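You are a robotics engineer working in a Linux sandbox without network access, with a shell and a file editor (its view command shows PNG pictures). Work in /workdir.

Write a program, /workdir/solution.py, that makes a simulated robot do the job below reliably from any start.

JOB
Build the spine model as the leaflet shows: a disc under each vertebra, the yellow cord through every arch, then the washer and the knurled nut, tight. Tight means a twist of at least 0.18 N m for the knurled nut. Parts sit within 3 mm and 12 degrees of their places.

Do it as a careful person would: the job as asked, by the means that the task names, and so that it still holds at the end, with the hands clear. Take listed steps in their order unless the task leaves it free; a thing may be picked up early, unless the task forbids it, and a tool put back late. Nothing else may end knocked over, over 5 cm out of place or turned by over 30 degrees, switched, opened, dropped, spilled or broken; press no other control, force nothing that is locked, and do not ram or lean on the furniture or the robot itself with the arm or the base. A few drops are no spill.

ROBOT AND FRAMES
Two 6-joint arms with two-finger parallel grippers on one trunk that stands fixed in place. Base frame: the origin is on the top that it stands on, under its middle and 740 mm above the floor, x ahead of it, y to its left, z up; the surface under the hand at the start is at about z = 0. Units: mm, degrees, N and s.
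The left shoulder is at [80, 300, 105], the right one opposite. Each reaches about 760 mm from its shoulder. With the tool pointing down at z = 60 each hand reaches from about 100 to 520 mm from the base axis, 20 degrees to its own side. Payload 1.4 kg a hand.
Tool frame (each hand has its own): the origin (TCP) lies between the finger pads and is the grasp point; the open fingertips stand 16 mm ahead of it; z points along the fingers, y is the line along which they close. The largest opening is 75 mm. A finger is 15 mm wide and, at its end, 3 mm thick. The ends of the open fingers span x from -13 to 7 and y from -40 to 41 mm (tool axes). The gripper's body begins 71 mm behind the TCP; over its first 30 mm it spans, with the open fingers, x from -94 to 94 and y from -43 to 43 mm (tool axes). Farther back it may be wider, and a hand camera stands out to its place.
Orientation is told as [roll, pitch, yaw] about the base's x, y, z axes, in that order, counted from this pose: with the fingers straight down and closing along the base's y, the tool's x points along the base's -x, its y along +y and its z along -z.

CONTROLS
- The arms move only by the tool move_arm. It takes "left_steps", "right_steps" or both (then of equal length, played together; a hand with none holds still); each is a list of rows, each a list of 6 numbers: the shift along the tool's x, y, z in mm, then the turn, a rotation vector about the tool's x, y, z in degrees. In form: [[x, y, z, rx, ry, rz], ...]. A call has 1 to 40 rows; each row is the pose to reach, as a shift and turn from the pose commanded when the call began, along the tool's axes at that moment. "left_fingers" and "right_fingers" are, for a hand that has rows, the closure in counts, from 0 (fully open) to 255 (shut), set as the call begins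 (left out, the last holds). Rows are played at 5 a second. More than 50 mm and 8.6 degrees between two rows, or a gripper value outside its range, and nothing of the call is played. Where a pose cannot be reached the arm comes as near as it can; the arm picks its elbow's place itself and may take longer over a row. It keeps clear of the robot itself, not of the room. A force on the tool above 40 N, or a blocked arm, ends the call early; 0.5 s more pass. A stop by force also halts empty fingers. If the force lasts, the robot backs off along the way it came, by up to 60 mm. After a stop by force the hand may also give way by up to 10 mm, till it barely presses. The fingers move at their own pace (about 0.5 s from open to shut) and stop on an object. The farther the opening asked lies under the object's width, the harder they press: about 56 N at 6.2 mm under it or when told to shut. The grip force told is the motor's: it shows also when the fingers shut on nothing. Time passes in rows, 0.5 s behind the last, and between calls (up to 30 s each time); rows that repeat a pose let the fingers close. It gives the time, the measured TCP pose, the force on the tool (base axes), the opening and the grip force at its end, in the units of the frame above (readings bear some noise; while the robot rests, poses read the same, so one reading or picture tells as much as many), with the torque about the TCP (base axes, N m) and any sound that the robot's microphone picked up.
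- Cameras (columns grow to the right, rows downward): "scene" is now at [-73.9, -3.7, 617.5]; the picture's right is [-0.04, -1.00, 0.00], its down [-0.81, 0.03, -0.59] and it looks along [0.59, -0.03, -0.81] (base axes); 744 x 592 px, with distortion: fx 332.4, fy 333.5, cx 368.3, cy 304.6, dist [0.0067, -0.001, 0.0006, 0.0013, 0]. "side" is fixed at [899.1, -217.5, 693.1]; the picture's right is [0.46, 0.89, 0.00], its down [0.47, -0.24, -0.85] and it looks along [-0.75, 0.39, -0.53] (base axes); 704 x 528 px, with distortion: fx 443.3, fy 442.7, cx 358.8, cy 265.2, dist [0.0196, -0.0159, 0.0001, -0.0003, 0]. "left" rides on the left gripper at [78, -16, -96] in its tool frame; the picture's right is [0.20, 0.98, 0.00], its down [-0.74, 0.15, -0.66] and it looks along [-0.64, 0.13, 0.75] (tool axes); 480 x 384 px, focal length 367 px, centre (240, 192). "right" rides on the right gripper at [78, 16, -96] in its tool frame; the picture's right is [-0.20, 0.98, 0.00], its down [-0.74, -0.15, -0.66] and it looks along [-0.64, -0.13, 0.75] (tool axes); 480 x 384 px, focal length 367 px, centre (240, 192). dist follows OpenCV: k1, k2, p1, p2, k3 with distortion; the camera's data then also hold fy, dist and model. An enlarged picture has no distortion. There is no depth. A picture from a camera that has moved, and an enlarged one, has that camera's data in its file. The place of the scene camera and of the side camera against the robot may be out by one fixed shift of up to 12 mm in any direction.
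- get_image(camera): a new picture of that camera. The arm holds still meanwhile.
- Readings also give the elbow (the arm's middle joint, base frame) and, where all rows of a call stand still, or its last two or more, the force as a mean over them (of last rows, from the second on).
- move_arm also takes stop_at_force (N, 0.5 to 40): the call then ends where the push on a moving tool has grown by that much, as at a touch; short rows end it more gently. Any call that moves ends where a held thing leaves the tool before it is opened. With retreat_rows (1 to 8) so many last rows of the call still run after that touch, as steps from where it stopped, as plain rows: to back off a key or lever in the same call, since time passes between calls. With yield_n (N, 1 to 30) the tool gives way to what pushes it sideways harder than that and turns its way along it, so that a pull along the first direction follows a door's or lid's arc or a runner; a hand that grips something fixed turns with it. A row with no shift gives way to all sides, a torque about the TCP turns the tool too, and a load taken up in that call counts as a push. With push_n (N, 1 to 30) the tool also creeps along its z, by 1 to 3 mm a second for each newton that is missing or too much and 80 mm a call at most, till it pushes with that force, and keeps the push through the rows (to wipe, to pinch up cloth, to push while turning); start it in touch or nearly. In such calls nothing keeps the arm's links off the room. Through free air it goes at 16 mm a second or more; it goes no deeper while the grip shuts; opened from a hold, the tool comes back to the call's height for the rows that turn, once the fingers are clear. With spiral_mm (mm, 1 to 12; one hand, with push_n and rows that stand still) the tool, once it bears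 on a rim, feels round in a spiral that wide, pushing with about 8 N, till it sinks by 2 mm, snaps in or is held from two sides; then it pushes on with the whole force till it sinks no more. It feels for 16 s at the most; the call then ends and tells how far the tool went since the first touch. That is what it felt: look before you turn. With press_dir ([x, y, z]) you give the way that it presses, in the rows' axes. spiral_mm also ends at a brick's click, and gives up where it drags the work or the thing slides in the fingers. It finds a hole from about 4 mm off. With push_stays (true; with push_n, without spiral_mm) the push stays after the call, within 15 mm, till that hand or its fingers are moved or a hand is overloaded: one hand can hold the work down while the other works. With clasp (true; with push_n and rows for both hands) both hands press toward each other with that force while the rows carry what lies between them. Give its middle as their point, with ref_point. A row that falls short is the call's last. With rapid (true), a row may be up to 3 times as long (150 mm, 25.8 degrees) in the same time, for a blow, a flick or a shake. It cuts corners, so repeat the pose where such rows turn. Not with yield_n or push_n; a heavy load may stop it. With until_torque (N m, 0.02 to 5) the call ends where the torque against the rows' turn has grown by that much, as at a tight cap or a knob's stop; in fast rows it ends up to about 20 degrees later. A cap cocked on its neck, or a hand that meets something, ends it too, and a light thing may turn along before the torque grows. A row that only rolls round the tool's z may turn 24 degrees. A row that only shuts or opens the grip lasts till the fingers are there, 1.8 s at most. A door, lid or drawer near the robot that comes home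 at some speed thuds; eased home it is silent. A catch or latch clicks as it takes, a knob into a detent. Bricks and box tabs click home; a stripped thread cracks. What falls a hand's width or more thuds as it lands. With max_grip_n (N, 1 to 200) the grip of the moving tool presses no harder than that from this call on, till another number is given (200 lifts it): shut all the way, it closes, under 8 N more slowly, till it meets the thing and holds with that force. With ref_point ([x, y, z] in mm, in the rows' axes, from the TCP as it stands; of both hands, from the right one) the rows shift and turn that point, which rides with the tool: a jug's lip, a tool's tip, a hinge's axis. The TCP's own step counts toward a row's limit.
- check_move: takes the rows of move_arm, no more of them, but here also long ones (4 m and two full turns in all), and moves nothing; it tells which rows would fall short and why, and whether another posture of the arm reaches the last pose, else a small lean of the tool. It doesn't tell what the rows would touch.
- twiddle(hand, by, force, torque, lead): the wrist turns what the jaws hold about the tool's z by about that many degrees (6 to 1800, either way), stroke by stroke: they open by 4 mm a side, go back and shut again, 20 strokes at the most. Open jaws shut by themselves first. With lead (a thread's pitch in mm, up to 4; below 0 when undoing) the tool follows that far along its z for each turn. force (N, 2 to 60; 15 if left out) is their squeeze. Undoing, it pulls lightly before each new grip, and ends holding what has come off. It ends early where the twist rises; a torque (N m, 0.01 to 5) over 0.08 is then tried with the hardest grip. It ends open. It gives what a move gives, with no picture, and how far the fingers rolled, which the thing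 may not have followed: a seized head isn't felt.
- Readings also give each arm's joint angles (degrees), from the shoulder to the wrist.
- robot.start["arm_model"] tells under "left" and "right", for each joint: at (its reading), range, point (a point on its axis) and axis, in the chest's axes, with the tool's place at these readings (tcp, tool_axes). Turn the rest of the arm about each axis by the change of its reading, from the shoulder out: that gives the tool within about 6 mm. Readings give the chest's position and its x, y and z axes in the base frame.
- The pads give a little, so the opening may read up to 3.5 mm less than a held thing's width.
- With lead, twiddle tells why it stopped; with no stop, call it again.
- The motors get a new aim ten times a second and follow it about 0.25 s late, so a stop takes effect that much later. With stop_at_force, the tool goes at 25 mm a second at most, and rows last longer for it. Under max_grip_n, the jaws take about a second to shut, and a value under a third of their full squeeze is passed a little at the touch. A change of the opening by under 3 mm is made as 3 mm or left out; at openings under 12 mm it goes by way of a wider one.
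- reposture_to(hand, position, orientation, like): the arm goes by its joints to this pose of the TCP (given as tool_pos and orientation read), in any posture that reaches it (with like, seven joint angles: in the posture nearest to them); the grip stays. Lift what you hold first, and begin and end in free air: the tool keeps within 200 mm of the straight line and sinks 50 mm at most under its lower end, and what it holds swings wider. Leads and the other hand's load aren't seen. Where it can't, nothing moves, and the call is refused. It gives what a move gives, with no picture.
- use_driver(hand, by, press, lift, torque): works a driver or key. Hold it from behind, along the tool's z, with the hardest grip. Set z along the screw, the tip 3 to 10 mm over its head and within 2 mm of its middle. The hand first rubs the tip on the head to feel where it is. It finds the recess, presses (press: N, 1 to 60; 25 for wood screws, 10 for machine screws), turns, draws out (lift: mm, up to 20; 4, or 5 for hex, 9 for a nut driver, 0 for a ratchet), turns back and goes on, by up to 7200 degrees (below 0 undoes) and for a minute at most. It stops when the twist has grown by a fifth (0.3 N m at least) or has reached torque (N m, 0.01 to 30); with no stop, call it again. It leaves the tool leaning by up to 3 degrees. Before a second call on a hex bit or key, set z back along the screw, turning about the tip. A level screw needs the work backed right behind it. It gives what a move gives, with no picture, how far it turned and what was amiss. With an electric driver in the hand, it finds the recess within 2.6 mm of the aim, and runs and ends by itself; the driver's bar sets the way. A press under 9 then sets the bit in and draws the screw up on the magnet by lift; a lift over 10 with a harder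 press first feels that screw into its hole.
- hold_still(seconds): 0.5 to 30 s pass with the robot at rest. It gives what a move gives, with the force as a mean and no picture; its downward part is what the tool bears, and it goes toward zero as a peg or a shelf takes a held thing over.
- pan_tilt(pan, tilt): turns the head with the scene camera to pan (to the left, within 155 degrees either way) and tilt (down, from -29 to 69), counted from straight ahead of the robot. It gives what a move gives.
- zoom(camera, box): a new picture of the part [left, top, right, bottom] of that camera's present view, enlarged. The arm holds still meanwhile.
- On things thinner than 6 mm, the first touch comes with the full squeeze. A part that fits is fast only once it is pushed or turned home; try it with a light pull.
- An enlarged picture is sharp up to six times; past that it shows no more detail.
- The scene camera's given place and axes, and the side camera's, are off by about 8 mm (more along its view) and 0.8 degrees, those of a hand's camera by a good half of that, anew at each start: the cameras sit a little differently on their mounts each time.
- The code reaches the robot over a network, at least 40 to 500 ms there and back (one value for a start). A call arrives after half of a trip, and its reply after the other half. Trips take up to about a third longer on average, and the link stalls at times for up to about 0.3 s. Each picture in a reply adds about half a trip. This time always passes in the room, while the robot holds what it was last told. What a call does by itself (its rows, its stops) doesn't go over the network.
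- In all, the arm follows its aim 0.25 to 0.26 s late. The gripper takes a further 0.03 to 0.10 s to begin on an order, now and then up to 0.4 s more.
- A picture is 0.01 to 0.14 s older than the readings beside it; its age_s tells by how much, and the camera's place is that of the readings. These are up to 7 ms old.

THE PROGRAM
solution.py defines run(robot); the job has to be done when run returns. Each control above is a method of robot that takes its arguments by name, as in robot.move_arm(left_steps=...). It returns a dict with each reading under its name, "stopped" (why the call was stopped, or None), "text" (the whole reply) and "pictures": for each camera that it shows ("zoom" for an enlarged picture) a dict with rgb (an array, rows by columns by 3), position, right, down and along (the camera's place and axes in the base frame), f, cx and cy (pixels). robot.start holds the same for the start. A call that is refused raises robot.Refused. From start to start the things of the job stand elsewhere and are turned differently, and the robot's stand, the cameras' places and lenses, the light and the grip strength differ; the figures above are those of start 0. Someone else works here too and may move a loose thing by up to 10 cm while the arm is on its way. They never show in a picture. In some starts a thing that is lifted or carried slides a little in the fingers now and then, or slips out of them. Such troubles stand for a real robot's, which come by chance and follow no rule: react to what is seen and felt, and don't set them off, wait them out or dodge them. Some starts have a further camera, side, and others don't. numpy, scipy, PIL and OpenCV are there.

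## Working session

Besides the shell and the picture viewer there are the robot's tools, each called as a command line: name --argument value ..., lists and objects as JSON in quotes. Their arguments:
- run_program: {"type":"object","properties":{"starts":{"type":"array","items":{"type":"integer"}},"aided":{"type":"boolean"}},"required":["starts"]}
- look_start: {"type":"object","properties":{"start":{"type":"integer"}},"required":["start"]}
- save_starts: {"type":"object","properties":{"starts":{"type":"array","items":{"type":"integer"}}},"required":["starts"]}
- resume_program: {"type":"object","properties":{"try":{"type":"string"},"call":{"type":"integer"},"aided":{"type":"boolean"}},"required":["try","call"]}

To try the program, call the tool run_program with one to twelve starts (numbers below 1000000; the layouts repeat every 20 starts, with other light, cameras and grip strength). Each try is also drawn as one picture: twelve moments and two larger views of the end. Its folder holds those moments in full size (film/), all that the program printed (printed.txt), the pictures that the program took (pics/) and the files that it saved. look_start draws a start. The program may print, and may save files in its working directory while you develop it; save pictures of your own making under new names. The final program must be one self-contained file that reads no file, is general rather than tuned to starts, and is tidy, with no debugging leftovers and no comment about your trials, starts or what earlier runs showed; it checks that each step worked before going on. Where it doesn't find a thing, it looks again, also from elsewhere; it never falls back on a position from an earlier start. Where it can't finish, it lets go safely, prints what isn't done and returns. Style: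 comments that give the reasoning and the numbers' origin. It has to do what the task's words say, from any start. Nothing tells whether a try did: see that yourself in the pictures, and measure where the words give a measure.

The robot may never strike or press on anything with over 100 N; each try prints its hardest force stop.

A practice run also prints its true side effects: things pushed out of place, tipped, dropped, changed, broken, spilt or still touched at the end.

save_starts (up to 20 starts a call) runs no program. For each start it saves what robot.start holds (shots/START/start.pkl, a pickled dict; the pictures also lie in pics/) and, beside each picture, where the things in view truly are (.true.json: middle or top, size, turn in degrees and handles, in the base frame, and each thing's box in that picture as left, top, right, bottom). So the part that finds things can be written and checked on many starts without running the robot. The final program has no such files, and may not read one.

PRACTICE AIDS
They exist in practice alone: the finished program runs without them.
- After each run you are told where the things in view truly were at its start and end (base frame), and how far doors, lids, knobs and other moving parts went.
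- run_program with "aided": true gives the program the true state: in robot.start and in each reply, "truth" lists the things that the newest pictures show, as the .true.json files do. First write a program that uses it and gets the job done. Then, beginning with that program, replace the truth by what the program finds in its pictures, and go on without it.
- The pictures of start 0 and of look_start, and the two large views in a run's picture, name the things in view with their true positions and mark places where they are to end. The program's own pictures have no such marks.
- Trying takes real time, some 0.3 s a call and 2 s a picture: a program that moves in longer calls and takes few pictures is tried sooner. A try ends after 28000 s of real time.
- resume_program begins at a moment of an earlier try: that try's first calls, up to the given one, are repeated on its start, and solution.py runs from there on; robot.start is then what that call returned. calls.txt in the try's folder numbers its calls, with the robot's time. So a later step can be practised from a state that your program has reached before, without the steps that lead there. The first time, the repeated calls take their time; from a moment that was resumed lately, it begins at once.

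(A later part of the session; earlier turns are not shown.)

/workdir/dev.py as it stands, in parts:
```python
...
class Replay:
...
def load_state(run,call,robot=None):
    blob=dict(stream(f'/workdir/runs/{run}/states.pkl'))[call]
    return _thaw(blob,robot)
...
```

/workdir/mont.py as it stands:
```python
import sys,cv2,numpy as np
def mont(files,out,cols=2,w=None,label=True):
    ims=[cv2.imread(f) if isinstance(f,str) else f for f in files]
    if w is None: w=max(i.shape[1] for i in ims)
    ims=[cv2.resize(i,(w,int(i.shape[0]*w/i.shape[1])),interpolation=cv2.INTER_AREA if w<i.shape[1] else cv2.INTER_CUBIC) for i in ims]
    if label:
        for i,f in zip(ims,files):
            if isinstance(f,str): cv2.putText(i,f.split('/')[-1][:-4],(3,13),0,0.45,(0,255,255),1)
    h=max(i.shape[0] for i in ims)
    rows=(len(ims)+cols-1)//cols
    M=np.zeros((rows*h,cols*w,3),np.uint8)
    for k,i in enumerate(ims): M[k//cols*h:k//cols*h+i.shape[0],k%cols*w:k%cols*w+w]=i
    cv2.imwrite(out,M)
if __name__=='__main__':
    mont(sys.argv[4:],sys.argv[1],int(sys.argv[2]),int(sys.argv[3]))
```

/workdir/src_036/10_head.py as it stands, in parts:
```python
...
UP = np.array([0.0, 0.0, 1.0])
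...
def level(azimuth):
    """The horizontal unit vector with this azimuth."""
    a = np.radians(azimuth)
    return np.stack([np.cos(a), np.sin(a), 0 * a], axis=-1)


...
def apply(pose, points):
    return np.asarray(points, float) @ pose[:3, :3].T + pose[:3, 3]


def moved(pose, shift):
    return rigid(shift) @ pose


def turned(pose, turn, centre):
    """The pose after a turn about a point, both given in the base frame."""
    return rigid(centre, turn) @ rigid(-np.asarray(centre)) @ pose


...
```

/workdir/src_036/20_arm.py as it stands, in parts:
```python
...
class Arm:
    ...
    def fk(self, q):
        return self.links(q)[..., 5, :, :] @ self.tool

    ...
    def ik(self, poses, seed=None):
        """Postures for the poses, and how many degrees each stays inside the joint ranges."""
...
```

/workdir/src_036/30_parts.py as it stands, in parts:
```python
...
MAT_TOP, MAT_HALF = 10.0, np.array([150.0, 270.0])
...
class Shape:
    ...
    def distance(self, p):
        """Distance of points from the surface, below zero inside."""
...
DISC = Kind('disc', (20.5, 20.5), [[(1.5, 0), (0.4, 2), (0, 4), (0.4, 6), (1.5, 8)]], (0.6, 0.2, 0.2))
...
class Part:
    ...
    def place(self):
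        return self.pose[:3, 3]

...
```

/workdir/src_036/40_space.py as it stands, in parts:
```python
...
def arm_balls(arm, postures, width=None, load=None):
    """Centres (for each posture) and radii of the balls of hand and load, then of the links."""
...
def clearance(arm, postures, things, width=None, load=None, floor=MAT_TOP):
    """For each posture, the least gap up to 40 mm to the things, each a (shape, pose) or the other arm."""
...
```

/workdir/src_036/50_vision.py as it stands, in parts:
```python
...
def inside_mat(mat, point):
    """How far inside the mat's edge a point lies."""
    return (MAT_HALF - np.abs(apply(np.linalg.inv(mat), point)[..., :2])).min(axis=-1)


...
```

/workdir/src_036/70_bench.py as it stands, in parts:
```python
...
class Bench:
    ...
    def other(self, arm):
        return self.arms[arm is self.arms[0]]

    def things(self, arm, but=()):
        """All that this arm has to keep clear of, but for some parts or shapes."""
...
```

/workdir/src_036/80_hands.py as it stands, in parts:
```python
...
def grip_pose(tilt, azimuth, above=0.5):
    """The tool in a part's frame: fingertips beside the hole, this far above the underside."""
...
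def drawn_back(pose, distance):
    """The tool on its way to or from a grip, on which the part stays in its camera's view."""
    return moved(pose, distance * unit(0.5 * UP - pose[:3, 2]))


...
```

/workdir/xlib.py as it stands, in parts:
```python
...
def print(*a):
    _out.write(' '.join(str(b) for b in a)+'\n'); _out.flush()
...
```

```bash
cd /workdir && sed -i 's/^for run,call,kind in .*/for run,call,kind in (("036_start93",309,DISC),):/' t18.py && python3 t18.py; grep -E ' (mat|found disc|rod) ' runs/036_start93/out.txt runs/035_start73/out.txt runs/033_start33/out.txt runs/032_start13/out.txt 2>/dev/null| cut -c1-170 | grep -v ' 10\.  *\]'; grep -E -A7 'shift disc|disc.*\[6[0-9][0-9]' runs/033_start33/out.txt | grep -v -E 'trim|found|cal' | cut -c1-170 | head
```

```text
036_start93 [600.14 301.37  -0.56] 0.0 in mat frame [263.52 266.93 -10.58] leaflet [ 80.15 254.87  -0.58] 0
 offset [-1.22  0.81 -0.31  5.06  1.37  1.94]
   14 tilt 45 az 350 room,post,cloth,equip,leaflet,rod,cord,ped,ground [72.  36.  -3.1 36.  -9.3 36.  36.  36.  -2.6]
   14 tilt 45 az 0 room,post,cloth,equip,leaflet,rod,cord,ped,ground [ 73.1  36.    0.4  36.  -10.6  36.   36.   36.   -2.6]
   14 tilt 45 az 340 room,post,cloth,equip,leaflet,rod,cord,ped,ground [ 65.9  36.   -4.6  36.  -11.   36.   36.   36.    3.4]
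   14 tilt 30 az 0 room,post,cloth,equip,leaflet,rod,cord,ped,ground [ 42.4  36.    5.1  36.  -11.2  36.   36.   36.    3.3]
   14 tilt 30 az 340 room,post,cloth,equip,leaflet,rod,cord,ped,ground [ 38.9  36.    6.5  36.  -12.6  36.   36.   36.    3.3]
   7 tilt 45 az 340 room,post,cloth,equip,leaflet,rod,cord,ped,ground [65.9 43.   4.5 43.  -0.6 43.  43.  43.   3.4]
   7 tilt 30 az 0 room,post,cloth,equip,leaflet,rod,cord,ped,ground [42.4 43.  15.1 43.  -0.8 43.  43.  43.   3.3]
   7 tilt 45 az 0 room,post,cloth,equip,leaflet,rod,cord,ped,ground [73.1 43.  10.3 43.  -0.1 43.  43.  43.  -2.6]
   7 tilt 45 az 350 room,post,cloth,equip,leaflet,rod,cord,ped,ground [72.  43.   6.6 43.   0.9 43.  43.  43.  -2.6]
   7 tilt 30 az 350 room,post,cloth,equip,leaflet,rod,cord,ped,ground [41.5 43.  14.9 43.  -3.5 43.  43.  43.   3.3]
runs/036_start93/out.txt:[13 14s] mat 0.67 [351.62   7.26  10.03] 1.70 [ 186.19   11.01  -10.      0.   -306.      0.  ]
runs/036_start93/out.txt:[14 14s] found disc 0.79 [353.37 281.15   9.51] -0.00 30.06
runs/036_start93/out.txt:[14 14s] found disc 0.58 [607.67 283.7    0.  ] 0.00 0.00
runs/036_start93/out.txt:[68 133s] rod [325.12  21.21   9.99] cord [ 30.37   1.55 215.85] 2.93
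runs/036_start93/out.txt:[69 133s] mat 0.67 [349.    22.76  10.03] 2.60 [ 183.37   12.06  -10.      0.   -302.      0.  ]
runs/036_start93/out.txt:[196 372s] found disc 0.78 [348.56 292.46   9.52] -0.00 30.00
runs/035_start73/out.txt:[13 14s] mat 0.63 [371.92  14.34  10.06] 0.30 [ 187.95    9.38  -10.      0.   -306.      0.  ]
runs/035_start73/out.txt:[14 14s] found disc 0.79 [380.11 288.74   9.52] -0.00 30.00
runs/035_start73/out.txt:[14 14s] found disc 0.59 [642.42 288.39   0.  ] 0.00 0.00
runs/035_start73/out.txt:[68 120s] rod [325.32  21.5   10.01] cord [ 30.12   1.71 216.05] 3.25
runs/035_start73/out.txt:[69 120s] mat 0.68 [349.6   23.94  10.03] 2.40 [ 183.9    11.87  -10.      0.   -303.      0.  ]
runs/033_start33/out.txt:[13 13s] mat 0.66 [357.25   6.41  10.04] 1.30 [ 186.66    9.76  -10.      0.   -305.      0.  ]
runs/033_start33/out.txt:[14 13s] found disc 0.78 [360.27 278.16   9.51] -0.00 30.06
runs/033_start33/out.txt:[14 13s] found disc 0.62 [621.32 282.79   0.  ] 0.00 0.00
runs/033_start33/out.txt:[68 119s] rod [325.94  20.84   9.98] cord [ 30.5    1.16 216.59] 2.19
runs/033_start33/out.txt:[69 119s] mat 0.68 [351.42  24.11  10.03] 2.70 [ 182.48   10.65  -10.      0.   -303.      0.  ]
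runs/033_start33/out.txt:[82 152s] seen left 0.41 [ 1.52  2.78 -0.6 ] [-1.19  0.76 -0.01] rod 0.83 -1.84
runs/033_start33/out.txt:[84 154s] seen left 0.44 [ 0.92  1.46 -1.51] [-0.35 -0.07  0.  ] rod 0.90 -1.36
runs/033_start33/out.txt:[85 154s] seen right 0.45 [-0.1   0.02 -0.66] [ 0.49 -0.33 -0.  ] rod 0.78 1.69
runs/033_start33/out.txt:[87 156s] seen left 0.43 [-0.19  1.31 -0.54] [ 0.01 -0.21 -0.  ] rod 0.91 -1.11
runs/033_start33/out.txt:[88 156s] seen right 0.41 [0.22 0.4  0.55] [ 1.25 -2.18  0.  ] rod 0.73 1.55
runs/033_start33/out.txt:[90 157s] seen left 0.47 [-0.28  0.96 -1.16] [ 0.04 -0.19 -0.  ] rod 0.88 -1.01
runs/033_start33/out.txt:[91 157s] seen right 0.41 [ 0.39 -0.37  0.42] [ 0.83 -2.42  0.  ] rod 0.75 1.43
runs/033_start33/out.txt:[93 158s] seen left 0.53 [-0.73  1.65 -1.18] [0.21 0.17 0.  ] rod 0.90 -0.75
runs/033_start33/out.txt:[94 158s] seen right 0.38 [-0.05  0.6  -0.29] [ 1.93 -1.19  0.  ] rod 0.74 0.90
runs/033_start33/out.txt:[96 159s] seen left 0.58 [-0.57  0.76 -0.79] [-1.32 -0.64  0.  ] rod 0.84 -0.62
runs/033_start33/out.txt:[97 159s] seen right 0.40 [ 0.08 -0.11 -0.64] [ 0.53 -0.39 -0.  ] rod 0.75 0.70
runs/033_start33/out.txt:[117 191s] seen left 0.45 [-1.66  4.52 -0.05] [ 2.26  1.82 -2.36] rod 0.60 1.54
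runs/033_start33/out.txt:[119 193s] seen left 0.49 [-2.48  3.68 -1.08] [-0.01  0.79 -0.15] rod 0.60 1.17
runs/033_start33/out.txt:[120 193s] seen right 0.74 [0.65 1.14 0.52] [-2.06 -2.16  0.03] rod 0.79 1.68
runs/033_start33/out.txt:[122 195s] seen left 0.47 [-3.03  1.53 -1.37] [ 1.2   0.98 -0.13] rod 0.61 0.81
runs/033_start33/out.txt:[123 195s] seen right 0.64 [ 1.14  0.08 -0.02] [-1.43 -1.76  0.8 ] rod 0.84 1.10
runs/033_start33/out.txt:[125 197s] seen left 0.47 [-2.97  3.94 -0.82] [1.17 0.26 0.55] rod 0.61 0.53
runs/033_start33/out.txt:[126 197s] seen right 0.69 [ 1.5  -0.15  0.16] [-0.97 -1.83  1.44] rod 0.91 0.68
runs/033_start33/out.txt:[128 199s] seen left 0.48 [-2.5   3.62 -1.48] [ 1.66  0.27 -0.23] rod 0.65 0.43
runs/033_start33/out.txt:[129 199s] seen right 0.68 [ 1.3   0.03 -0.35] [-1.37 -1.69  0.67] rod 0.91 -0.18
runs/033_start33/out.txt:[131 200s] seen left 0.45 [-2.94  2.69 -0.64] [ 0.32  0.43 -0.13] rod 0.63 0.33
runs/033_start33/out.txt:[132 200s] seen right 0.77 [ 1.04 -0.04  0.34] [-0.3  -1.69  0.6 ] rod 0.92 -0.04
runs/033_start33/out.txt:[134 202s] seen left 0.46 [-3.03  4.55 -1.35] [ 1.81 -0.49 -0.32] rod 0.58 0.25
runs/033_start33/out.txt:[135 202s] seen right 0.71 [ 1.67 -0.16 -0.11] [-1.57 -1.14  0.38] rod 0.85 -0.37
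runs/033_start33/out.txt:[137 204s] seen left 0.44 [-4.16  5.16 -1.25] [ 0.92  1.04 -0.8 ] rod 0.54 0.22
runs/033_start33/out.txt:[138 204s] seen right 0.72 [1.66 0.23 0.09] [-0.75 -1.47  1.  ] rod 0.91 0.23
runs/033_start33/out.txt:[146 215s] seen left 0.44 [-2.66  2.79 -1.66] [2.85 0.38 0.18] rod 0.57 0.74
runs/033_start33/out.txt:[148 218s] seen left 0.44 [-2.17  3.81 -2.05] [-0.06  0.31 -0.99] rod 0.62 0.65
runs/033_start33/out.txt:[149 218s] seen right 0.65 [ 1.65  0.78 -0.1 ] [-2.51 -1.79  0.41] rod 0.92 0.57
runs/033_start33/out.txt:[151 219s] seen left 0.46 [-3.79  2.5  -1.76] [1.26 0.87 1.03] rod 0.64 0.47
runs/033_start33/out.txt:[152 219s] seen right 0.70 [ 2.06  0.29 -0.08] [-1.28 -1.88  0.  ] rod 0.92 0.39
runs/033_start33/out.txt:[177 267s] seen right 0.90 [ 0.26 -1.64 -1.64] [-0.03  0.76  0.  ] rod 0.78 -0.41
runs/033_start33/out.txt:[179 268s] seen right 0.81 [-1.19 -0.82 -1.97] [-0.09 -0.04  0.  ] rod 0.73 -0.23
runs/033_start33/out.txt:[180 268s] seen left 0.61 [-0.04  0.17 -0.43] [-0.45  0.15 -0.  ] rod 0.74 -2.45
runs/033_start33/out.txt:[182 270s] seen right 0.83 [-0.97 -0.91 -1.69] [ 0.42 -0.28  0.  ] rod 0.73 -0.03
runs/033_start33/out.txt:[183 270s] seen left 0.58 [-0.17 -0.27  0.14] [-0.73  0.17 -0.  ] rod 0.81 -1.23
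runs/033_start33/out.txt:[203 302s] seen right 0.54 [-2.02 -3.02 -1.82] [-1.51  2.08  0.98] rod 0.78 -2.19
runs/033_start33/out.txt:[205 304s] seen right 0.61 [-2.98 -2.95 -2.3 ] [0.07 0.22 0.51] rod 0.80 -0.80
runs/033_start33/out.txt:[206 304s] seen left 0.74 [ 0.25 -0.65  0.34] [ 1.49 -1.11 -1.31] rod 0.83 -1.35
runs/033_start33/out.txt:[208 306s] seen right 0.62 [-2.5  -2.11 -2.7 ] [-1.36  0.84 -0.56] rod 0.79 -0.39
runs/033_start33/out.txt:[209 306s] seen left 0.72 [ 0.59 -0.88  0.15] [ 1.45 -1.   -0.06] rod 0.81 -0.67
runs/033_start33/out.txt:[211 307s] seen right 0.59 [-2.23 -1.55 -2.48] [-0.19  0.85  0.71] rod 0.79 -0.23
runs/033_start33/out.txt:[212 307s] seen left 0.73 [ 1.07 -0.66  0.23] [-0.   -1.11 -1.01] rod 0.80 -0.96
runs/033_start33/out.txt:[214 309s] seen right 0.57 [-2.12 -1.59 -3.18] [-0.94  0.35  1.04] rod 0.77 -0.19
runs/033_start33/out.txt:[215 309s] seen left 0.72 [ 0.61 -1.23 -0.41] [ 0.67 -1.21 -1.69] rod 0.79 -0.24
runs/033_start33/out.txt:[224 322s] seen right 0.62 [-3.66 -3.18 -1.6 ] [-1.82  0.54 -1.29] rod 0.86 -1.46
runs/033_start33/out.txt:[226 323s] seen right 0.58 [-2.87 -3.44 -2.66] [0.53 0.25 1.1 ] rod 0.86 -0.53
runs/033_start33/out.txt:[227 323s] seen left 0.67 [ 1.59 -1.14 -0.35] [ 1.76 -1.08  0.18] rod 0.82 -0.81
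runs/033_start33/out.txt:[229 325s] seen right 0.64 [-3.49 -2.14 -2.02] [-1.2   1.   -0.46] rod 0.86 -0.33
runs/033_start33/out.txt:[230 325s] seen left 0.70 [ 2.39 -0.6  -0.16] [ 1.11 -1.1   0.46] rod 0.86 -0.36
runs/033_start33/out.txt:[232 327s] seen right 0.60 [-3.78 -1.64 -1.97] [-1.56  0.61  0.39] rod 0.88 -0.22
runs/033_start33/out.txt:[233 327s] seen left 0.69 [ 2.14 -1.16  0.65] [ 1.45 -1.2  -0.28] rod 0.84 0.60
runs/033_start33/out.txt:[235 328s] seen right 0.62 [-3.27 -0.83 -1.87] [-1.29  0.69  0.44] rod 0.87 -0.21
runs/033_start33/out.txt:[236 328s] seen left 0.70 [ 2.25 -1.1  -0.1 ] [ 1.14 -1.17 -0.34] rod 0.82 0.47
runs/033_start33/out.txt:[275 392s] seen right 0.90 [ 1.74 -3.11 -2.5 ] [-0.85 -0.29 -0.  ] rod 0.78 3.18
runs/033_start33/out.txt:[277 394s] seen right 0.83 [ 1.05 -2.71 -3.03] [-0.13  0.02  0.  ] rod 0.71 2.47
runs/033_start33/out.txt:[278 394s] seen left 0.63 [-0.17  0.12 -1.43] [-0.14  0.43  0.  ] rod 0.73 -1.07
runs/033_start33/out.txt:[280 395s] seen right 0.85 [ 0.37 -1.44 -0.76] [ 0.36 -0.37 -0.  ] rod 0.72 1.95
runs/033_start33/out.txt:[281 395s] seen left 0.59 [ 0.05 -0.05  0.32] [-0.41  0.5   0.  ] rod 0.80 0.27
runs/033_start33/out.txt:[283 396s] seen right 0.81 [ 0.61 -1.77 -0.76] [ 0.36 -0.58 -0.  ] rod 0.71 1.44
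runs/033_start33/out.txt:[284 396s] seen left 0.59 [-0.08  0.02  0.05] [-0.39  0.53  0.  ] rod 0.77 -0.25
runs/033_start33/out.txt:[286 398s] seen right 0.81 [ 0.35 -1.93 -1.76] [ 0.49 -0.35  0.  ] rod 0.72 1.09
runs/033_start33/out.txt:[287 398s] seen left 0.61 [-0.28 -0.01 -0.43] [-0.52  0.38 -0.  ] rod 0.78 -0.67
runs/033_start33/out.txt:[289 399s] seen right 0.80 [-0.29 -1.37 -1.45] [ 0.49 -0.39 -0.  ] rod 0.70 0.90
runs/033_start33/out.txt:[290 399s] seen left 0.60 [-0.06  0.26  0.09] [-0.5   0.21 -0.  ] rod 0.81 -1.12
runs/033_start33/out.txt:[311 440s] seen left 0.54 [-0.66  2.25  0.32] [ 0.44  5.21 -0.78] rod 0.58 0.99
runs/033_start33/out.txt:[313 442s] seen left 0.53 [-2.61  3.39 -0.61] [-0.28  1.37 -3.87] rod 0.60 0.81
runs/033_start33/out.txt:[314 442s] seen right 0.70 [ 0.38 -0.22 -0.71] [-1.   -1.99  1.88] rod 0.87 0.88
runs/033_start33/out.txt:[316 445s] seen left 0.53 [-2.89  2.44 -0.49] [1.9  0.34 0.  ] rod 0.61 0.54
runs/033_start33/out.txt:[317 445s] seen right 0.70 [-3.11  0.81  0.84] [-1.02 -1.98  1.97] rod 0.88 0.01
runs/033_start33/out.txt:[319 446s] seen left 0.52 [ 1.14  3.22 -1.12] [ 1.79  0.31 -1.39] rod 0.59 0.38
runs/033_start33/out.txt:[320 446s] seen right 0.68 [ 1.98  0.5  -0.38] [-2.12 -1.73  0.61] rod 0.89 0.20
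runs/033_start33/out.txt:[322 448s] seen left 0.51 [-3.22  2.46 -0.74] [1.48 0.08 1.02] rod 0.61 0.27
runs/033_start33/out.txt:[323 448s] seen right 0.70 [-4.61 -0.32  0.37] [-1.36 -0.13  1.55] rod 0.86 0.11
runs/033_start33/out.txt:[343 484s] seen left 0.49 [ 0.83  2.07 -0.56] [-2.44 -1.29 -0.  ] rod 0.82 -0.83
runs/033_start33/out.txt:[345 486s] seen left 0.44 [ 0.03  1.09 -1.79] [1.14 0.99 0.04] rod 0.88 -0.59
runs/033_start33/out.txt:[346 486s] seen right 0.43 [ 0.08 -0.45 -0.88] [-0.15 -0.45  0.  ] rod 0.80 0.25
runs/033_start33/out.txt:[348 488s] seen left 0.50 [-0.18  1.19 -0.69] [ 0.18  0.15 -0.  ] rod 0.87 -0.46
runs/033_start33/out.txt:[349 488s] seen right 0.41 [-0.01  0.35  0.44] [ 0.4  -0.62 -0.  ] rod 0.80 -0.07
runs/033_start33/out.txt:[351 489s] seen left 0.50 [-0.99  1.02 -1.08] [-0.   -0.05 -0.  ] rod 0.88 -0.35
runs/033_start33/out.txt:[352 489s] seen right 0.39 [ 0.08 -0.16  0.02] [ 0.15 -0.22  0.  ] rod 0.74 0.15
runs/033_start33/out.txt:[354 490s] seen left 0.51 [-0.78  1.03 -0.61] [-0.48 -0.05 -0.01] rod 0.90 -0.30
runs/033_start33/out.txt:[355 490s] seen right 0.38 [0.01 0.04 0.1 ] [ 0.46 -0.34  0.  ] rod 0.74 -0.58
runs/033_start33/out.txt:[364 502s] seen left 0.43 [ 0.42  2.02 -0.71] [ 0.94  0.31 -0.  ] rod 0.79 -0.48
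runs/033_start33/out.txt:[366 504s] seen left 0.53 [-0.17  1.14 -1.2 ] [-0.34 -0.13 -0.  ] rod 0.86 -0.30
runs/033_start33/out.txt:[367 504s] seen right 0.47 [-0.11  0.6  -0.16] [ 1.66 -0.99  0.  ] rod 0.79 0.11
runs/033_start33/out.txt:[369 505s] seen left 0.47 [-1.01 -0.25  0.89] [-0.46 -1.    0.  ] rod 0.87 -0.19
runs/033_start33/out.txt:[370 505s] seen right 0.38 [-0.1  -0.07 -0.97] [-0.63  0.19  0.  ] rod 0.72 -0.26
runs/033_start33/out.txt:[391 549s] seen right 0.53 [-1.89 -2.86 -0.77] [-1.17  2.02  3.18] rod 0.91 -2.35
runs/033_start33/out.txt:[393 550s] seen right 0.67 [-2.04 -2.4  -2.12] [-1.15  0.59  0.18] rod 0.93 -1.79
runs/033_start33/out.txt:[394 550s] seen left 0.79 [-1.26 -1.15  0.98] [ 0.76 -0.88  0.8 ] rod 0.85 -1.69
runs/033_start33/out.txt:[396 553s] seen right 0.64 [-0.35 -0.89 -2.73] [0.93 0.32 0.17] rod 0.92 -1.25
runs/033_start33/out.txt:[397 553s] seen left 0.81 [ 0.64  0.46 -0.63] [ 0.19 -0.89 -1.06] rod 0.83 -0.50
runs/033_start33/out.txt:[399 554s] seen right 0.61 [-1.94 -2.03 -1.63] [-0.52 -0.21 -0.41] rod 0.93 -0.92
runs/033_start33/out.txt:[400 554s] seen left 0.82 [ 0.66 -0.11  0.51] [ 0.29 -0.86 -0.26] rod 0.79 -0.08
runs/033_start33/out.txt:[434 614s] seen right 0.88 [ 0.37 -2.31 -2.35] [0.88 0.66 0.  ] rod 0.73 1.29
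runs/033_start33/out.txt:[436 616s] seen right 0.81 [-0.62 -1.56 -3.57] [ 0.14  0.19 -0.  ] rod 0.68 1.04
runs/033_start33/out.txt:[437 616s] seen left 0.61 [-0.11  0.31 -1.63] [-0.28  0.07 -0.  ] rod 0.71 -0.88
runs/033_start33/out.txt:[439 617s] seen right 0.85 [-0.24 -1.83 -1.97] [ 0.19 -0.22  0.  ] rod 0.66 0.87
runs/033_start33/out.txt:[440 617s] seen left 0.59 [-0.09 -0.26  0.26] [-0.76  0.37 -0.  ] rod 0.76 -0.56
runs/033_start33/out.txt:[462 657s] seen left 0.53 [-0.91  2.73 -1.51] [ 2.57  2.25 -1.73] rod 0.68 0.40
runs/033_start33/out.txt:[464 658s] seen left 0.61 [-2.28  2.75 -2.06] [0.01 0.69 0.52] rod 0.72 0.36
runs/033_start33/out.txt:[465 658s] seen right 0.63 [ 0.61  0.01 -0.59] [-2.49 -1.62  1.53] rod 0.82 2.00
runs/033_start33/out.txt:[467 661s] seen left 0.53 [-3.1   3.64 -0.72] [ 1.85  1.47 -0.64] rod 0.73 0.12
runs/033_start33/out.txt:[468 661s] seen right 0.64 [1.07 0.59 0.14] [-2.17 -1.44  0.72] rod 0.71 0.40
runs/033_start33/out.txt:[470 662s] seen left 0.53 [-2.95  2.7  -0.7 ] [1.37 0.52 1.15] rod 0.74 0.08
runs/033_start33/out.txt:[471 662s] seen right 0.79 [0.35 1.02 0.48] [-1.07 -1.38 -0.5 ] rod 0.76 0.29
runs/033_start33/out.txt:[497 700s] seen right 0.38 [-3.87 13.67  0.08] [0.26 0.59 0.02] rod 0.78 0.05
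runs/033_start33/out.txt:[499 702s] seen right 0.34 [ 2.45 -9.84  0.89] [5.55 1.34 0.01] rod 0.79 0.46
runs/033_start33/out.txt:[500 702s] seen left 0.36 [ 0.26 -0.14  0.62] [ 0.42 -4.19  0.  ] rod 0.76 -0.02
runs/033_start33/out.txt:[502 704s] seen right 0.35 [-0.78 -0.15 -1.12] [-3.94  3.8   0.  ] rod 0.82 0.32
runs/033_start33/out.txt:[503 704s] seen left 0.46 [ 0.77  1.17 -1.22] [7.01 2.79 0.  ] rod 0.67 -0.67
runs/033_start33/out.txt:[505 706s] seen right 0.62 [ 1.86 -6.16  0.03] [-1.96 -0.4   0.  ] rod 0.75 0.35
runs/033_start33/out.txt:[506 706s] seen left 0.55 [-0.02 -0.2   1.04] [-0.25 -0.16  0.  ] rod 0.66 0.33
runs/033_start33/out.txt:[508 707s] seen right 0.49 [ 0.75 -2.07 -1.  ] [ 0.04  0.07 -0.  ] rod 0.77 0.18
runs/033_start33/out.txt:[509 707s] seen left 0.51 [ 0.25  0.16 -0.34] [-0.63 -0.3  -0.  ] rod 0.66 -0.65
runs/033_start33/out.txt:[511 708s] seen right 0.65 [-0.44  1.49 -0.49] [-0.   -0.04 -0.  ] rod 0.81 0.18
runs/033_start33/out.txt:[512 708s] seen left 0.57 [-0.23 -0.23  0.48] [-0.34 -0.24  0.  ] rod 0.66 -0.22
runs/033_start33/out.txt:[514 709s] seen right 0.65 [ 0.3   0.26 -0.95] [-0.01  0.   -0.  ] rod 0.79 0.14
runs/033_start33/out.txt:[515 709s] seen left 0.57 [-0.16 -0.12 -0.04] [-0.25 -0.19  0.  ] rod 0.72 0.47
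runs/033_start33/out.txt:[517 710s] seen right 0.51 [ 0.32 -0.03 -0.83] [ 0.15 -0.02  0.  ] rod 0.78 0.12
runs/033_start33/out.txt:[518 710s] seen left 0.45 [ 0.38  0.18 -0.13] [-0.61 -0.08  0.  ] rod 0.65 -0.16
runs/033_start33/out.txt:[554 770s] seen right 0.27 [-2.09  7.07 -0.36] [4.57 1.66 0.  ] rod 0.84 0.30
runs/033_start33/out.txt:[556 771s] seen right 0.38 [ 0.31 -1.72 -0.42] [ 3.3  -0.59  0.  ] rod 0.80 0.54
runs/033_start33/out.txt:[557 771s] seen left 0.40 [ 0.1  -0.18  0.04] [ 0.62 -5.91  0.  ] rod 0.78 0.04
runs/033_start33/out.txt:[559 773s] seen right 0.30 [-0.02 -5.09 -5.17] [-7.86  6.97  0.23] rod 0.83 0.45
runs/033_start33/out.txt:[560 773s] seen left 0.41 [ 0.32 -0.15  1.81] [-1.04 -1.63 -0.  ] rod 0.68 -0.28
runs/033_start33/out.txt:[562 775s] seen right 0.57 [ 0.34 -1.18 -1.62] [-0.23 -0.57  0.  ] rod 0.80 0.33
runs/033_start33/out.txt:[563 775s] seen left 0.47 [-0.18 -0.13 -0.05] [-0.5  -0.51 -0.  ] rod 0.67 0.20
runs/033_start33/out.txt:[565 776s] seen right 0.56 [ 0.26 -0.53 -1.19] [-0.17  0.07 -0.  ] rod 0.79 0.24
runs/033_start33/out.txt:[566 776s] seen left 0.45 [ 0.1   0.08 -0.2 ] [-0.4  -0.42  0.  ] rod 0.71 -0.50
runs/033_start33/out.txt:[568 778s] seen right 0.54 [ 0.13 -0.54 -1.02] [-0.01  0.12  0.  ] rod 0.79 0.20
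runs/033_start33/out.txt:[569 778s] seen left 0.46 [-0.01  0.01 -0.06] [-0.53 -0.26  0.  ] rod 0.65 -0.08
runs/033_start33/out.txt:[571 778s] seen right 0.57 [-0.01  0.67 -1.08] [0.23 0.06 0.  ] rod 0.81 0.17
runs/033_start33/out.txt:[572 778s] seen left 0.45 [-0.08 -0.12  0.45] [-1.31  0.17  0.  ] rod 0.68 0.21
runs/033_start33/out.txt:[574 780s] seen right 0.54 [ 0.12 -0.2  -1.64] [ 0.13 -0.6   0.  ] rod 0.78 0.15
runs/033_start33/out.txt:[575 780s] seen left 0.47 [ 0.13 -0.04  0.36] [-0.51 -0.63  0.  ] rod 0.69 -0.11
runs/033_start33/out.txt:[605 830s] seen right 0.27 [-0.07  0.59 -1.13] [ 1.88  0.85 -0.01] rod 0.79 -0.61
runs/033_start33/out.txt:[607 832s] seen right 0.42 [-0.26 -0.18 -1.76] [ 0.15 -0.03 -0.  ] rod 0.81 -0.45
runs/033_start33/out.txt:[608 832s] seen left 0.43 [ 0.21  0.22 -0.67] [-2.08 -0.2  -0.  ] rod 0.79 -0.17
runs/033_start33/out.txt:[610 834s] seen right 0.58 [ 0.08  0.54 -0.78] [-0.53 -0.67  0.  ] rod 0.76 -0.14
runs/033_start33/out.txt:[611 834s] seen left 0.49 [ 0.17 -0.02  0.63] [-0.55 -0.45  0.  ] rod 0.70 -0.31
runs/033_start33/out.txt:[613 835s] seen right 0.51 [-0.26  0.63 -1.45] [ 0.08  0.05 -0.  ] rod 0.76 0.14
runs/033_start33/out.txt:[614 835s] seen left 0.47 [0.21 0.07 0.1 ] [-0.62 -0.29 -0.  ] rod 0.65 -0.47
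runs/033_start33/out.txt:[634 866s] seen left 0.74 [0.66 0.04 0.36] [0. 0. 0.] rod 0.77 -1.68
runs/033_start33/out.txt:[636 867s] seen left 0.57 [ 0.63  1.03 -0.39] [ 0.  0. -0.] rod 0.74 -0.86
runs/033_start33/out.txt:[637 867s] seen right 0.57 [0.1  0.07 0.57] [ 0.  0. -0.] rod 0.78 -0.28
runs/033_start33/out.txt:[639 868s] seen left 0.64 [-0.34  0.89 -0.75] [-0. -0.  0.] rod 0.72 -0.89
runs/033_start33/out.txt:[640 868s] seen right 0.65 [ 0.34 -0.28  0.23] [-0. -0.  0.] rod 0.80 -0.21
runs/033_start33/out.txt:[642 869s] seen left 0.62 [ 0.34  0.75 -1.22] [ 0.  0. -0.] rod 0.70 -0.76
runs/033_start33/out.txt:[643 869s] seen right 0.73 [ 0.15 -0.09 -0.17] [ 0.  0. -0.] rod 0.75 -0.45
runs/033_start33/out.txt:[645 870s] seen left 0.58 [ 0.04  0.19 -1.04] [-0.  0. -0.] rod 0.69 -0.54
runs/033_start33/out.txt:[646 870s] seen right 0.69 [0.25 0.06 0.23] [-0.  0. -0.] rod 0.69 -0.72
runs/033_start33/out.txt:[648 871s] seen left 0.58 [-0.13  0.05 -1.06] [-0. -0. -0.] rod 0.70 -0.22
runs/033_start33/out.txt:[649 871s] seen right 0.73 [ 0.29 -0.19 -0.42] [-0. -0. -0.] rod 0.69 -0.39
--
[407 566s] shift disc left 7.00
[410 574s] look disc 0.64 [606.08 299.18  -4.46] [-0.52 -5.   -3.61] -0.53 0.00
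[413 578s] arrived [-0.38 -1.24 -0.08]
[414 581s] gripped 37.00 41.00 25.60 [ 1.99 -2.64  0.15]
```

```bash
cd /workdir && ./py '
ims=[]
p=Fake(13).start["pictures"]; print(list(p))
run="036_start93"; R=Replay(run); J=load_state(run,309,R)
C=[c for c in R.calls if "refused" not in c[2]]
im=decode(C[317][2])["pictures"]["zoom"]; v=View(J.scene,im); im=v.rgb[:,:,::-1].copy()
L=J.leaflet@rigid(turn=(0,LEAFLET_LEAN,0))
for lo,hi in LEAFLET.boxes:
    import itertools
    cs=np.array(list(itertools.product(*zip(lo,hi))))
    px=v.pixels(apply(L,cs))
    for i,j in itertools.combinations(range(8),2):
        if (cs[i]!=cs[j]).sum()==1: cv2.line(im,tuple(px[i].astype(int)),tuple(px[j].astype(int)),(0,0,255),1)
ims.append(im)
for n in range(20):
    p=Fake(n).start["pictures"]
    if "side" in p and len(ims)<2: ims.append(np.ascontiguousarray(p["side"]["rgb"][:,:,::-1])); print(n)
mont(ims,"/tmp/a.png",2,744)
'
```

```text
['scene', 'right', 'left', 'side']
0
```

View /tmp/a.png

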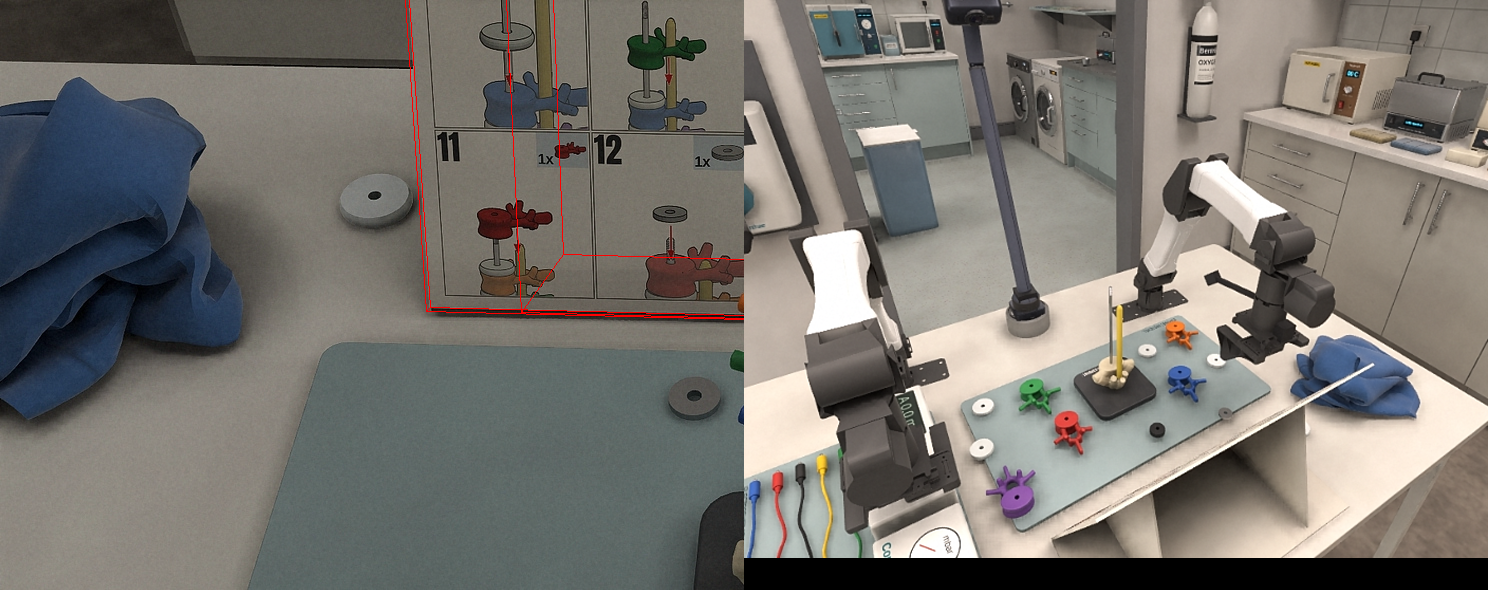

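```bash
cd /workdir && cat > t22.py <<'E'
from dev import *
import itertools
for run,call in (("036_start93",309),("035_start73",298),("035_start60",325)):
    J=load_state(run,call,Replay(run)); arm=J.arms[0]
    part=[p for p in J.loose if p.kind is DISC][0]
    T=J.things(arm,[part,J.other(arm)])
    for roll in (0,-5,5):
        opts=list(itertools.product((15,22,30,34,38,41,45),range(-90,91,5)))
        grips=[turned(moved(grip_pose(t,a,0.3+abs(roll)*.36),t/45*level(a)),roll*level(a),0*UP) for t,a in opts]
        P,room=arm.ik(np.array([drawn_back(part.pose@g,b) for g in grips for b in (0,20,50)]))
        room=room.reshape(-1,3).min(axis=1)-3
        G=np.array([clearance(arm,P,[t],48,floor=-99).reshape(-1,3).min(axis=1) for t in (T[1],T[3])])
        c,r=arm_balls(arm,P,48)
        gr=(c[...,2]-r-MAT_TOP*(inside_mat(J.mat,c)>-r)-np.where(r>5,6,-2.5)-min(0,part.place[2])).min(axis=1).reshape(-1,3).min(axis=1)
        ok=(room>0)&(gr>0)
        for k in np.argsort(-(G.min(axis=0)-99*~ok))[:3]:
            sh,pose=T[3]; d=sh.distance(apply(np.linalg.inv(pose),c[3*k:3*k+3].reshape(-1,3))).reshape(3,-1)-r
            b,i=np.unravel_index(d.argmin(),d.shape)
            print(run[-2:],'roll',roll,opts[k],'cloth,leaflet',G[:,k].round(1),'by',b,apply(np.linalg.inv(arm.fk(P[3*k+b])),c[3*k+b,i]).round(),r[i])
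E
python3 t22.py
```

```text
93 roll 0 (45, -15) cloth,leaflet [ 2.4 -2.6] by 0 [-79. -36. -58.] 12.0
93 roll 0 (38, 0) cloth,leaflet [ 9.9 -2.8] by 1 [-54. -36. -58.] 12.0
93 roll 0 (41, 0) cloth,leaflet [ 8.9 -3. ] by 1 [-67. -36. -58.] 12.0
93 roll -5 (30, -5) cloth,leaflet [8.1 6.7] by 1 [-42. -36. -58.] 12.0
93 roll -5 (22, -5) cloth,leaflet [11.1  6.3] by 2 [-54. -36. -58.] 12.0
93 roll -5 (34, -5) cloth,leaflet [6.2 6.7] by 1 [-54. -36. -58.] 12.0
93 roll 5 (41, -20) cloth,leaflet [10.4 -9.9] by 1 [-79. -36. -58.] 12.0
93 roll 5 (45, -15) cloth,leaflet [  8.3 -10.1] by 0 [-67. -36. -58.] 12.0
93 roll 5 (41, -25) cloth,leaflet [ -0.5 -10.6] by 0 [-67. -36. -58.] 12.0
73 roll 0 (41, -5) cloth,leaflet [4.  1.7] by 1 [-67. -36. -58.] 12.0
73 roll 0 (38, -15) cloth,leaflet [4.7 1.4] by 1 [-79. -36. -58.] 12.0
73 roll 0 (38, -10) cloth,leaflet [5.  1.3] by 2 [-79. -36. -58.] 12.0
73 roll -5 (22, -5) cloth,leaflet [ 9.9 10.5] by 2 [-42. -36. -58.] 12.0
73 roll -5 (22, -10) cloth,leaflet [10.8  9.8] by 2 [-54. -36. -58.] 12.0
73 roll -5 (22, 0) cloth,leaflet [9.4 8.8] by 1 [ -5. -36. -58.] 12.0
73 roll 5 (38, -10) cloth,leaflet [11.1 -6.5] by 2 [-79. -36. -58.] 12.0
73 roll 5 (45, -20) cloth,leaflet [-0.9 -7. ] by 1 [-79. -36. -58.] 12.0
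73 roll 5 (41, -5) cloth,leaflet [10.4 -7.3] by 1 [-54. -36. -58.] 12.0
60 roll 0 (45, -30) cloth,leaflet [9.  8.7] by 0 [-79. -36. -58.] 12.0
60 roll 0 (45, -25) cloth,leaflet [19.1  6.6] by 0 [-79. -36. -58.] 12.0
60 roll 0 (15, 5) cloth,leaflet [36.5  5. ] by 1 [ -5. -36. -58.] 12.0
60 roll -5 (45, 0) cloth,leaflet [25.1 14.4] by 0 [-54. -36. -58.] 12.0
60 roll -5 (45, -25) cloth,leaflet [14.4 14.5] by 0 [-79. -36. -58.] 12.0
60 roll -5 (45, -5) cloth,leaflet [22.3 14. ] by 0 [-79. -36. -58.] 12.0
60 roll 5 (45, -30) cloth,leaflet [11.8  5.2] by 0 [-79. -36. -58.] 12.0
60 roll 5 (41, -35) cloth,leaflet [3.9 1.8] by 0 [-79. -36. -58.] 12.0
60 roll 5 (45, -25) cloth,leaflet [23.8  1.7] by 0 [-79. -36. -58.] 12.0
```

```bash
cd /workdir && cat src/60_calibration.py; sed -n 256,284p src/70_bench.py; awk 'length>120 && !/^ *(log|show)\(/ {print FILENAME":"FNR": "$0}' src/*.py; for f in runs/03[456]*/out.txt; do grep -E -A12 'look washer' $f | grep -E 'look washer|arrived|gripped' | head -3 | sed -E 's/^\[[0-9]+ [0-9]+s\] //' | tr -d '[]' | awk '/look/{printf "z%.1f ",$6} /arrived/{printf "a%.1f ",$4} /gripped/{printf "w%.0f g%.1f; ",$2,$7}'; done
```

```text
# ------------------------------------------------------------- calibration

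class Landmark:
    """A point whose place the calibration may change by about doubt (x, y, z)."""

    def __init__(self, place, doubt):
        self.first, self.doubt, self.change = place, np.array(doubt, float), np.zeros(3)

    @property
    def place(self):
        return self.first + self.change


class Calibration:
    """Fits joint offsets, camera mounts and landmarks so that all lines of sight agree."""

    def __init__(self, cameras):
        self.cameras, self.sights, self.fingertips = cameras, [], []

    @staticmethod
    def across(patch, shift):
        """Two directions square to the line of sight, in the camera's axes."""
        ray = unit(patch.point(shift) - patch.eye)
        right = unit(np.cross(ray, UP))
        return np.array([right, np.cross(ray, right)]) @ patch.view.pose[:3, :3]

    def note(self, patch, shift, landmark, ways=2):
        """The patch's centre, which is fixed to the landmark, was seen shifted by this much."""
        self.sights.append((patch.view, self.across(patch, shift)[:ways], landmark, patch.centre - landmark.place))

    def note_fingertip(self, patch, shift):
        spot = apply(np.linalg.inv(patch.view.camera.arm.pose), patch.centre)
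        self.fingertips.append((patch.view, self.across(patch, shift), spot))

    def solve(self):
        # The doubts of joints and mounts are those of the robot's description.
        unknowns = [(camera.arm.offset, np.full(6, 2.5)) for camera in self.cameras if camera.arm]
        unknowns += [(camera.mount, np.array([5, 5, 7, .4, .4, .4]) * (1 if camera.arm else 2)) for camera in self.cameras]
        unknowns += [(mark.change, mark.doubt) for mark in dict.fromkeys(sight[2] for sight in self.sights)]
        views = list(dict.fromkeys(sight[0] for sight in self.sights))
        cuts = np.cumsum([len(doubt) for _, doubt in unknowns])[:-1]

        def misses(x):
            for (value, doubt), share in zip(unknowns, np.split(x, cuts)):
                value[:] = share * doubt
            poses = {view: view.pose for view in views}
            seen = [(across, poses[view], mark.place + extra) for view, across, mark, extra in self.sights]
            seen += [(across, view.local, spot) for view, across, spot in self.fingertips]
            # Play in the joints lets a line of sight stray by about 2 mrad; a false match counts little.
            angles = np.concatenate([across @ unit((point - pose[:3, 3]) @ pose[:3, :3])
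                                     for across, pose, point in seen]) / 0.002
            self.stray = np.median(np.abs(angles)) * 2
            return np.r_[angles / (1 + (angles / 3) ** 2) ** 0.3, x]

        start = np.concatenate([value / doubt for value, doubt in unknowns])
        misses(least_squares(misses, start, method='lm', ftol=1e-4, max_nfev=15 * len(start)).x)

        log('rod', rod.place, 'cord', cord.place - rod.place, bearing(cord.place - rod.place))
        if fit.stray > 4 or min(sum(sight[0].camera.arm is arm for sight in fit.sights) for arm in self.arms) < 12:
            raise Trouble('the arms could not be calibrated')
        self.stand = rigid([*rod.place[:2], MAT_TOP], bearing(cord.place - rod.place) * UP)
        for part, mark in marks.items():
            part.pose = part.with_top(mark.place).pose

    def calibration_looks(self, arm):
        """Points and wishes for looks that spread over the postures which the job needs."""
        foot = self.stand[:3, 3]
        ahead = bearing(foot - arm.points[0])
        near = apply(self.mat, [0, 140 * arm.side, 0])
        looks = [(foot + 100 * UP, 310, 30, ahead + swing * arm.side) for swing in (0, -25, 35)]
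        looks += [(near, 260, tilt, azimuth * arm.side) for tilt, azimuth in ((5, 10), (0, -100), (30, -30), (42, -50))]
        looks += [(foot + 190 * UP, 215, 45, ahead + swing * arm.side) for swing in (-35, 0, 35)]
        return [(point, [(distance + more, tilt + lean, azimuth, dip) for dip in (0, 10, 18)
                         for more in (0, 30, -25) for lean in (0, 8)]) for point, distance, tilt, azimuth in looks]

    def measure_fingertips(self, arm, fit):
        """The fingertips, seen at two openings, tie the camera to the fingers."""
        for width in (22, 75):
            arm.open_to(width)
            for side in (-1, 1):
                view = self.eyes[arm].look(apply(arm.pose, [4, side * width / 2, 10]), 22)
                patch, score, shift = find_fingertip(view, arm, side)
                if score > 0.4:
                    fit.note_fingertip(patch, shift)
        fit.solve()

src/50_vision.py:279:         rim = samples(ring(kind.half_axes - kind.pieces[-1][-1][0], kind.height), plain * (0.5 if kind.hue is None else 0.2), 0)
src/50_vision.py:332:         spots = self.patch.flat(apply(self.part.pose, CIRCLE * radius + (8 if self.kind in VERTEBRAE else self.kind.height) * UP))
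src/50_vision.py:476:     patch = Patch(view, foot + (low + high) / 2 * UP, max((high - low) / 2 + 1, reach + 6), scale, WASHER.tone, screens, 1.0)
src/50_vision.py:478:     spots, radii, _ = patch.circles(foot + np.outer(heights, UP), np.where(heights > THREAD_START, THREAD_RADIUS, ROD_RADIUS))
src/60_calibration.py:39:         unknowns += [(camera.mount, np.array([5, 5, 7, .4, .4, .4]) * (1 if camera.arm else 2)) for camera in self.cameras]
src/80_hands.py:87:             rating[(np.linalg.norm(differ[:, :3, 3], axis=1) < 12) & (np.linalg.norm(turn_of(differ), axis=1) < 18)] = -1
src/80_hands.py:182:                         (shape.distance(apply(np.linalg.inv(at), centres)) - balls[:, 3]).min() > 10 for shape, at in things):
src/90_job.py:58:         options = [(rating - 0.15 * k * (kind in VERTEBRAE) + 5 * grips[k][2, 2] - np.linalg.norm(part.place - arm.points[0]) / 100
src/90_job.py:98:                 for pose in self.free_poses(taker, part, part.place, [swing - heading(grip) for swing in swings for grip in best[:1]]):
src/90_job.py:132:         patch, outline = rod_patch(view, self.stand[:3, 3], bare, ROD_TOP - 3, 12, 5.0, self.screens([ROD, CORD, *self.stack]))
src/90_job.py:252:             for height in sorted({max(end, h) for h in (ROD_TOP - 9, THREAD_START - 7, CORD_TOP - 20, end)}, reverse=True):
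src/90_job.py:290:                 if sighting.score > (0.33 if part.kind in VERTEBRAE else 0.4) and abs(sighting.part.place[2] - part.place[2] - 2) < 4.5:
z7.7 a1.7 w13 g3.3; z9.2 a1.7 w23 g1.0; z8.8 a-0.5 w23 g0.2; z9.5 a2.6 w23 g-0.4; z9.8 a-0.2 w23 g1.1; z8.6 a0.0 w23 g1.8; z9.7 a-0.1 w23 g-0.3; z8.4 a1.3 w23 g-1.4; z8.4 a1.6 w23 g-1.8; z7.7 a0.5 w23 g0.5; z7.9 a1.1 w23 g0.9; z7.7 a1.2 w23 g0.1; z8.5 a0.3 w25 g0.3; z7.8 a0.3 w23 g1.9; z8.0 a0.6 w23 g1.7; z9.6 a0.6 w24 g1.9; z8.3 a0.5 w25 g0.6; z-1.3 a2.5 w25 g-0.6; z-2.7 a0.4 w23 g1.4; z11.1 a0.3 w23 g1.4; z8.9 a0.4 w23 g0.8; z9.2 a0.1 w23 g0.4; z8.6 a0.2 w23 g1.1; z9.5 a-0.0 w23 g2.1; z9.9 a-0.4 w23 g0.7; z10.5 a3.7 w23 g-1.1; z9.2 a-0.7 w23 g0.1; z-2.6 a-0.3 w23 g-0.6; z8.9 a-0.2 w0 g3.3; z8.5 a1.8 w23 g0.6; z9.1 a0.6 w23 g1.0; 
```

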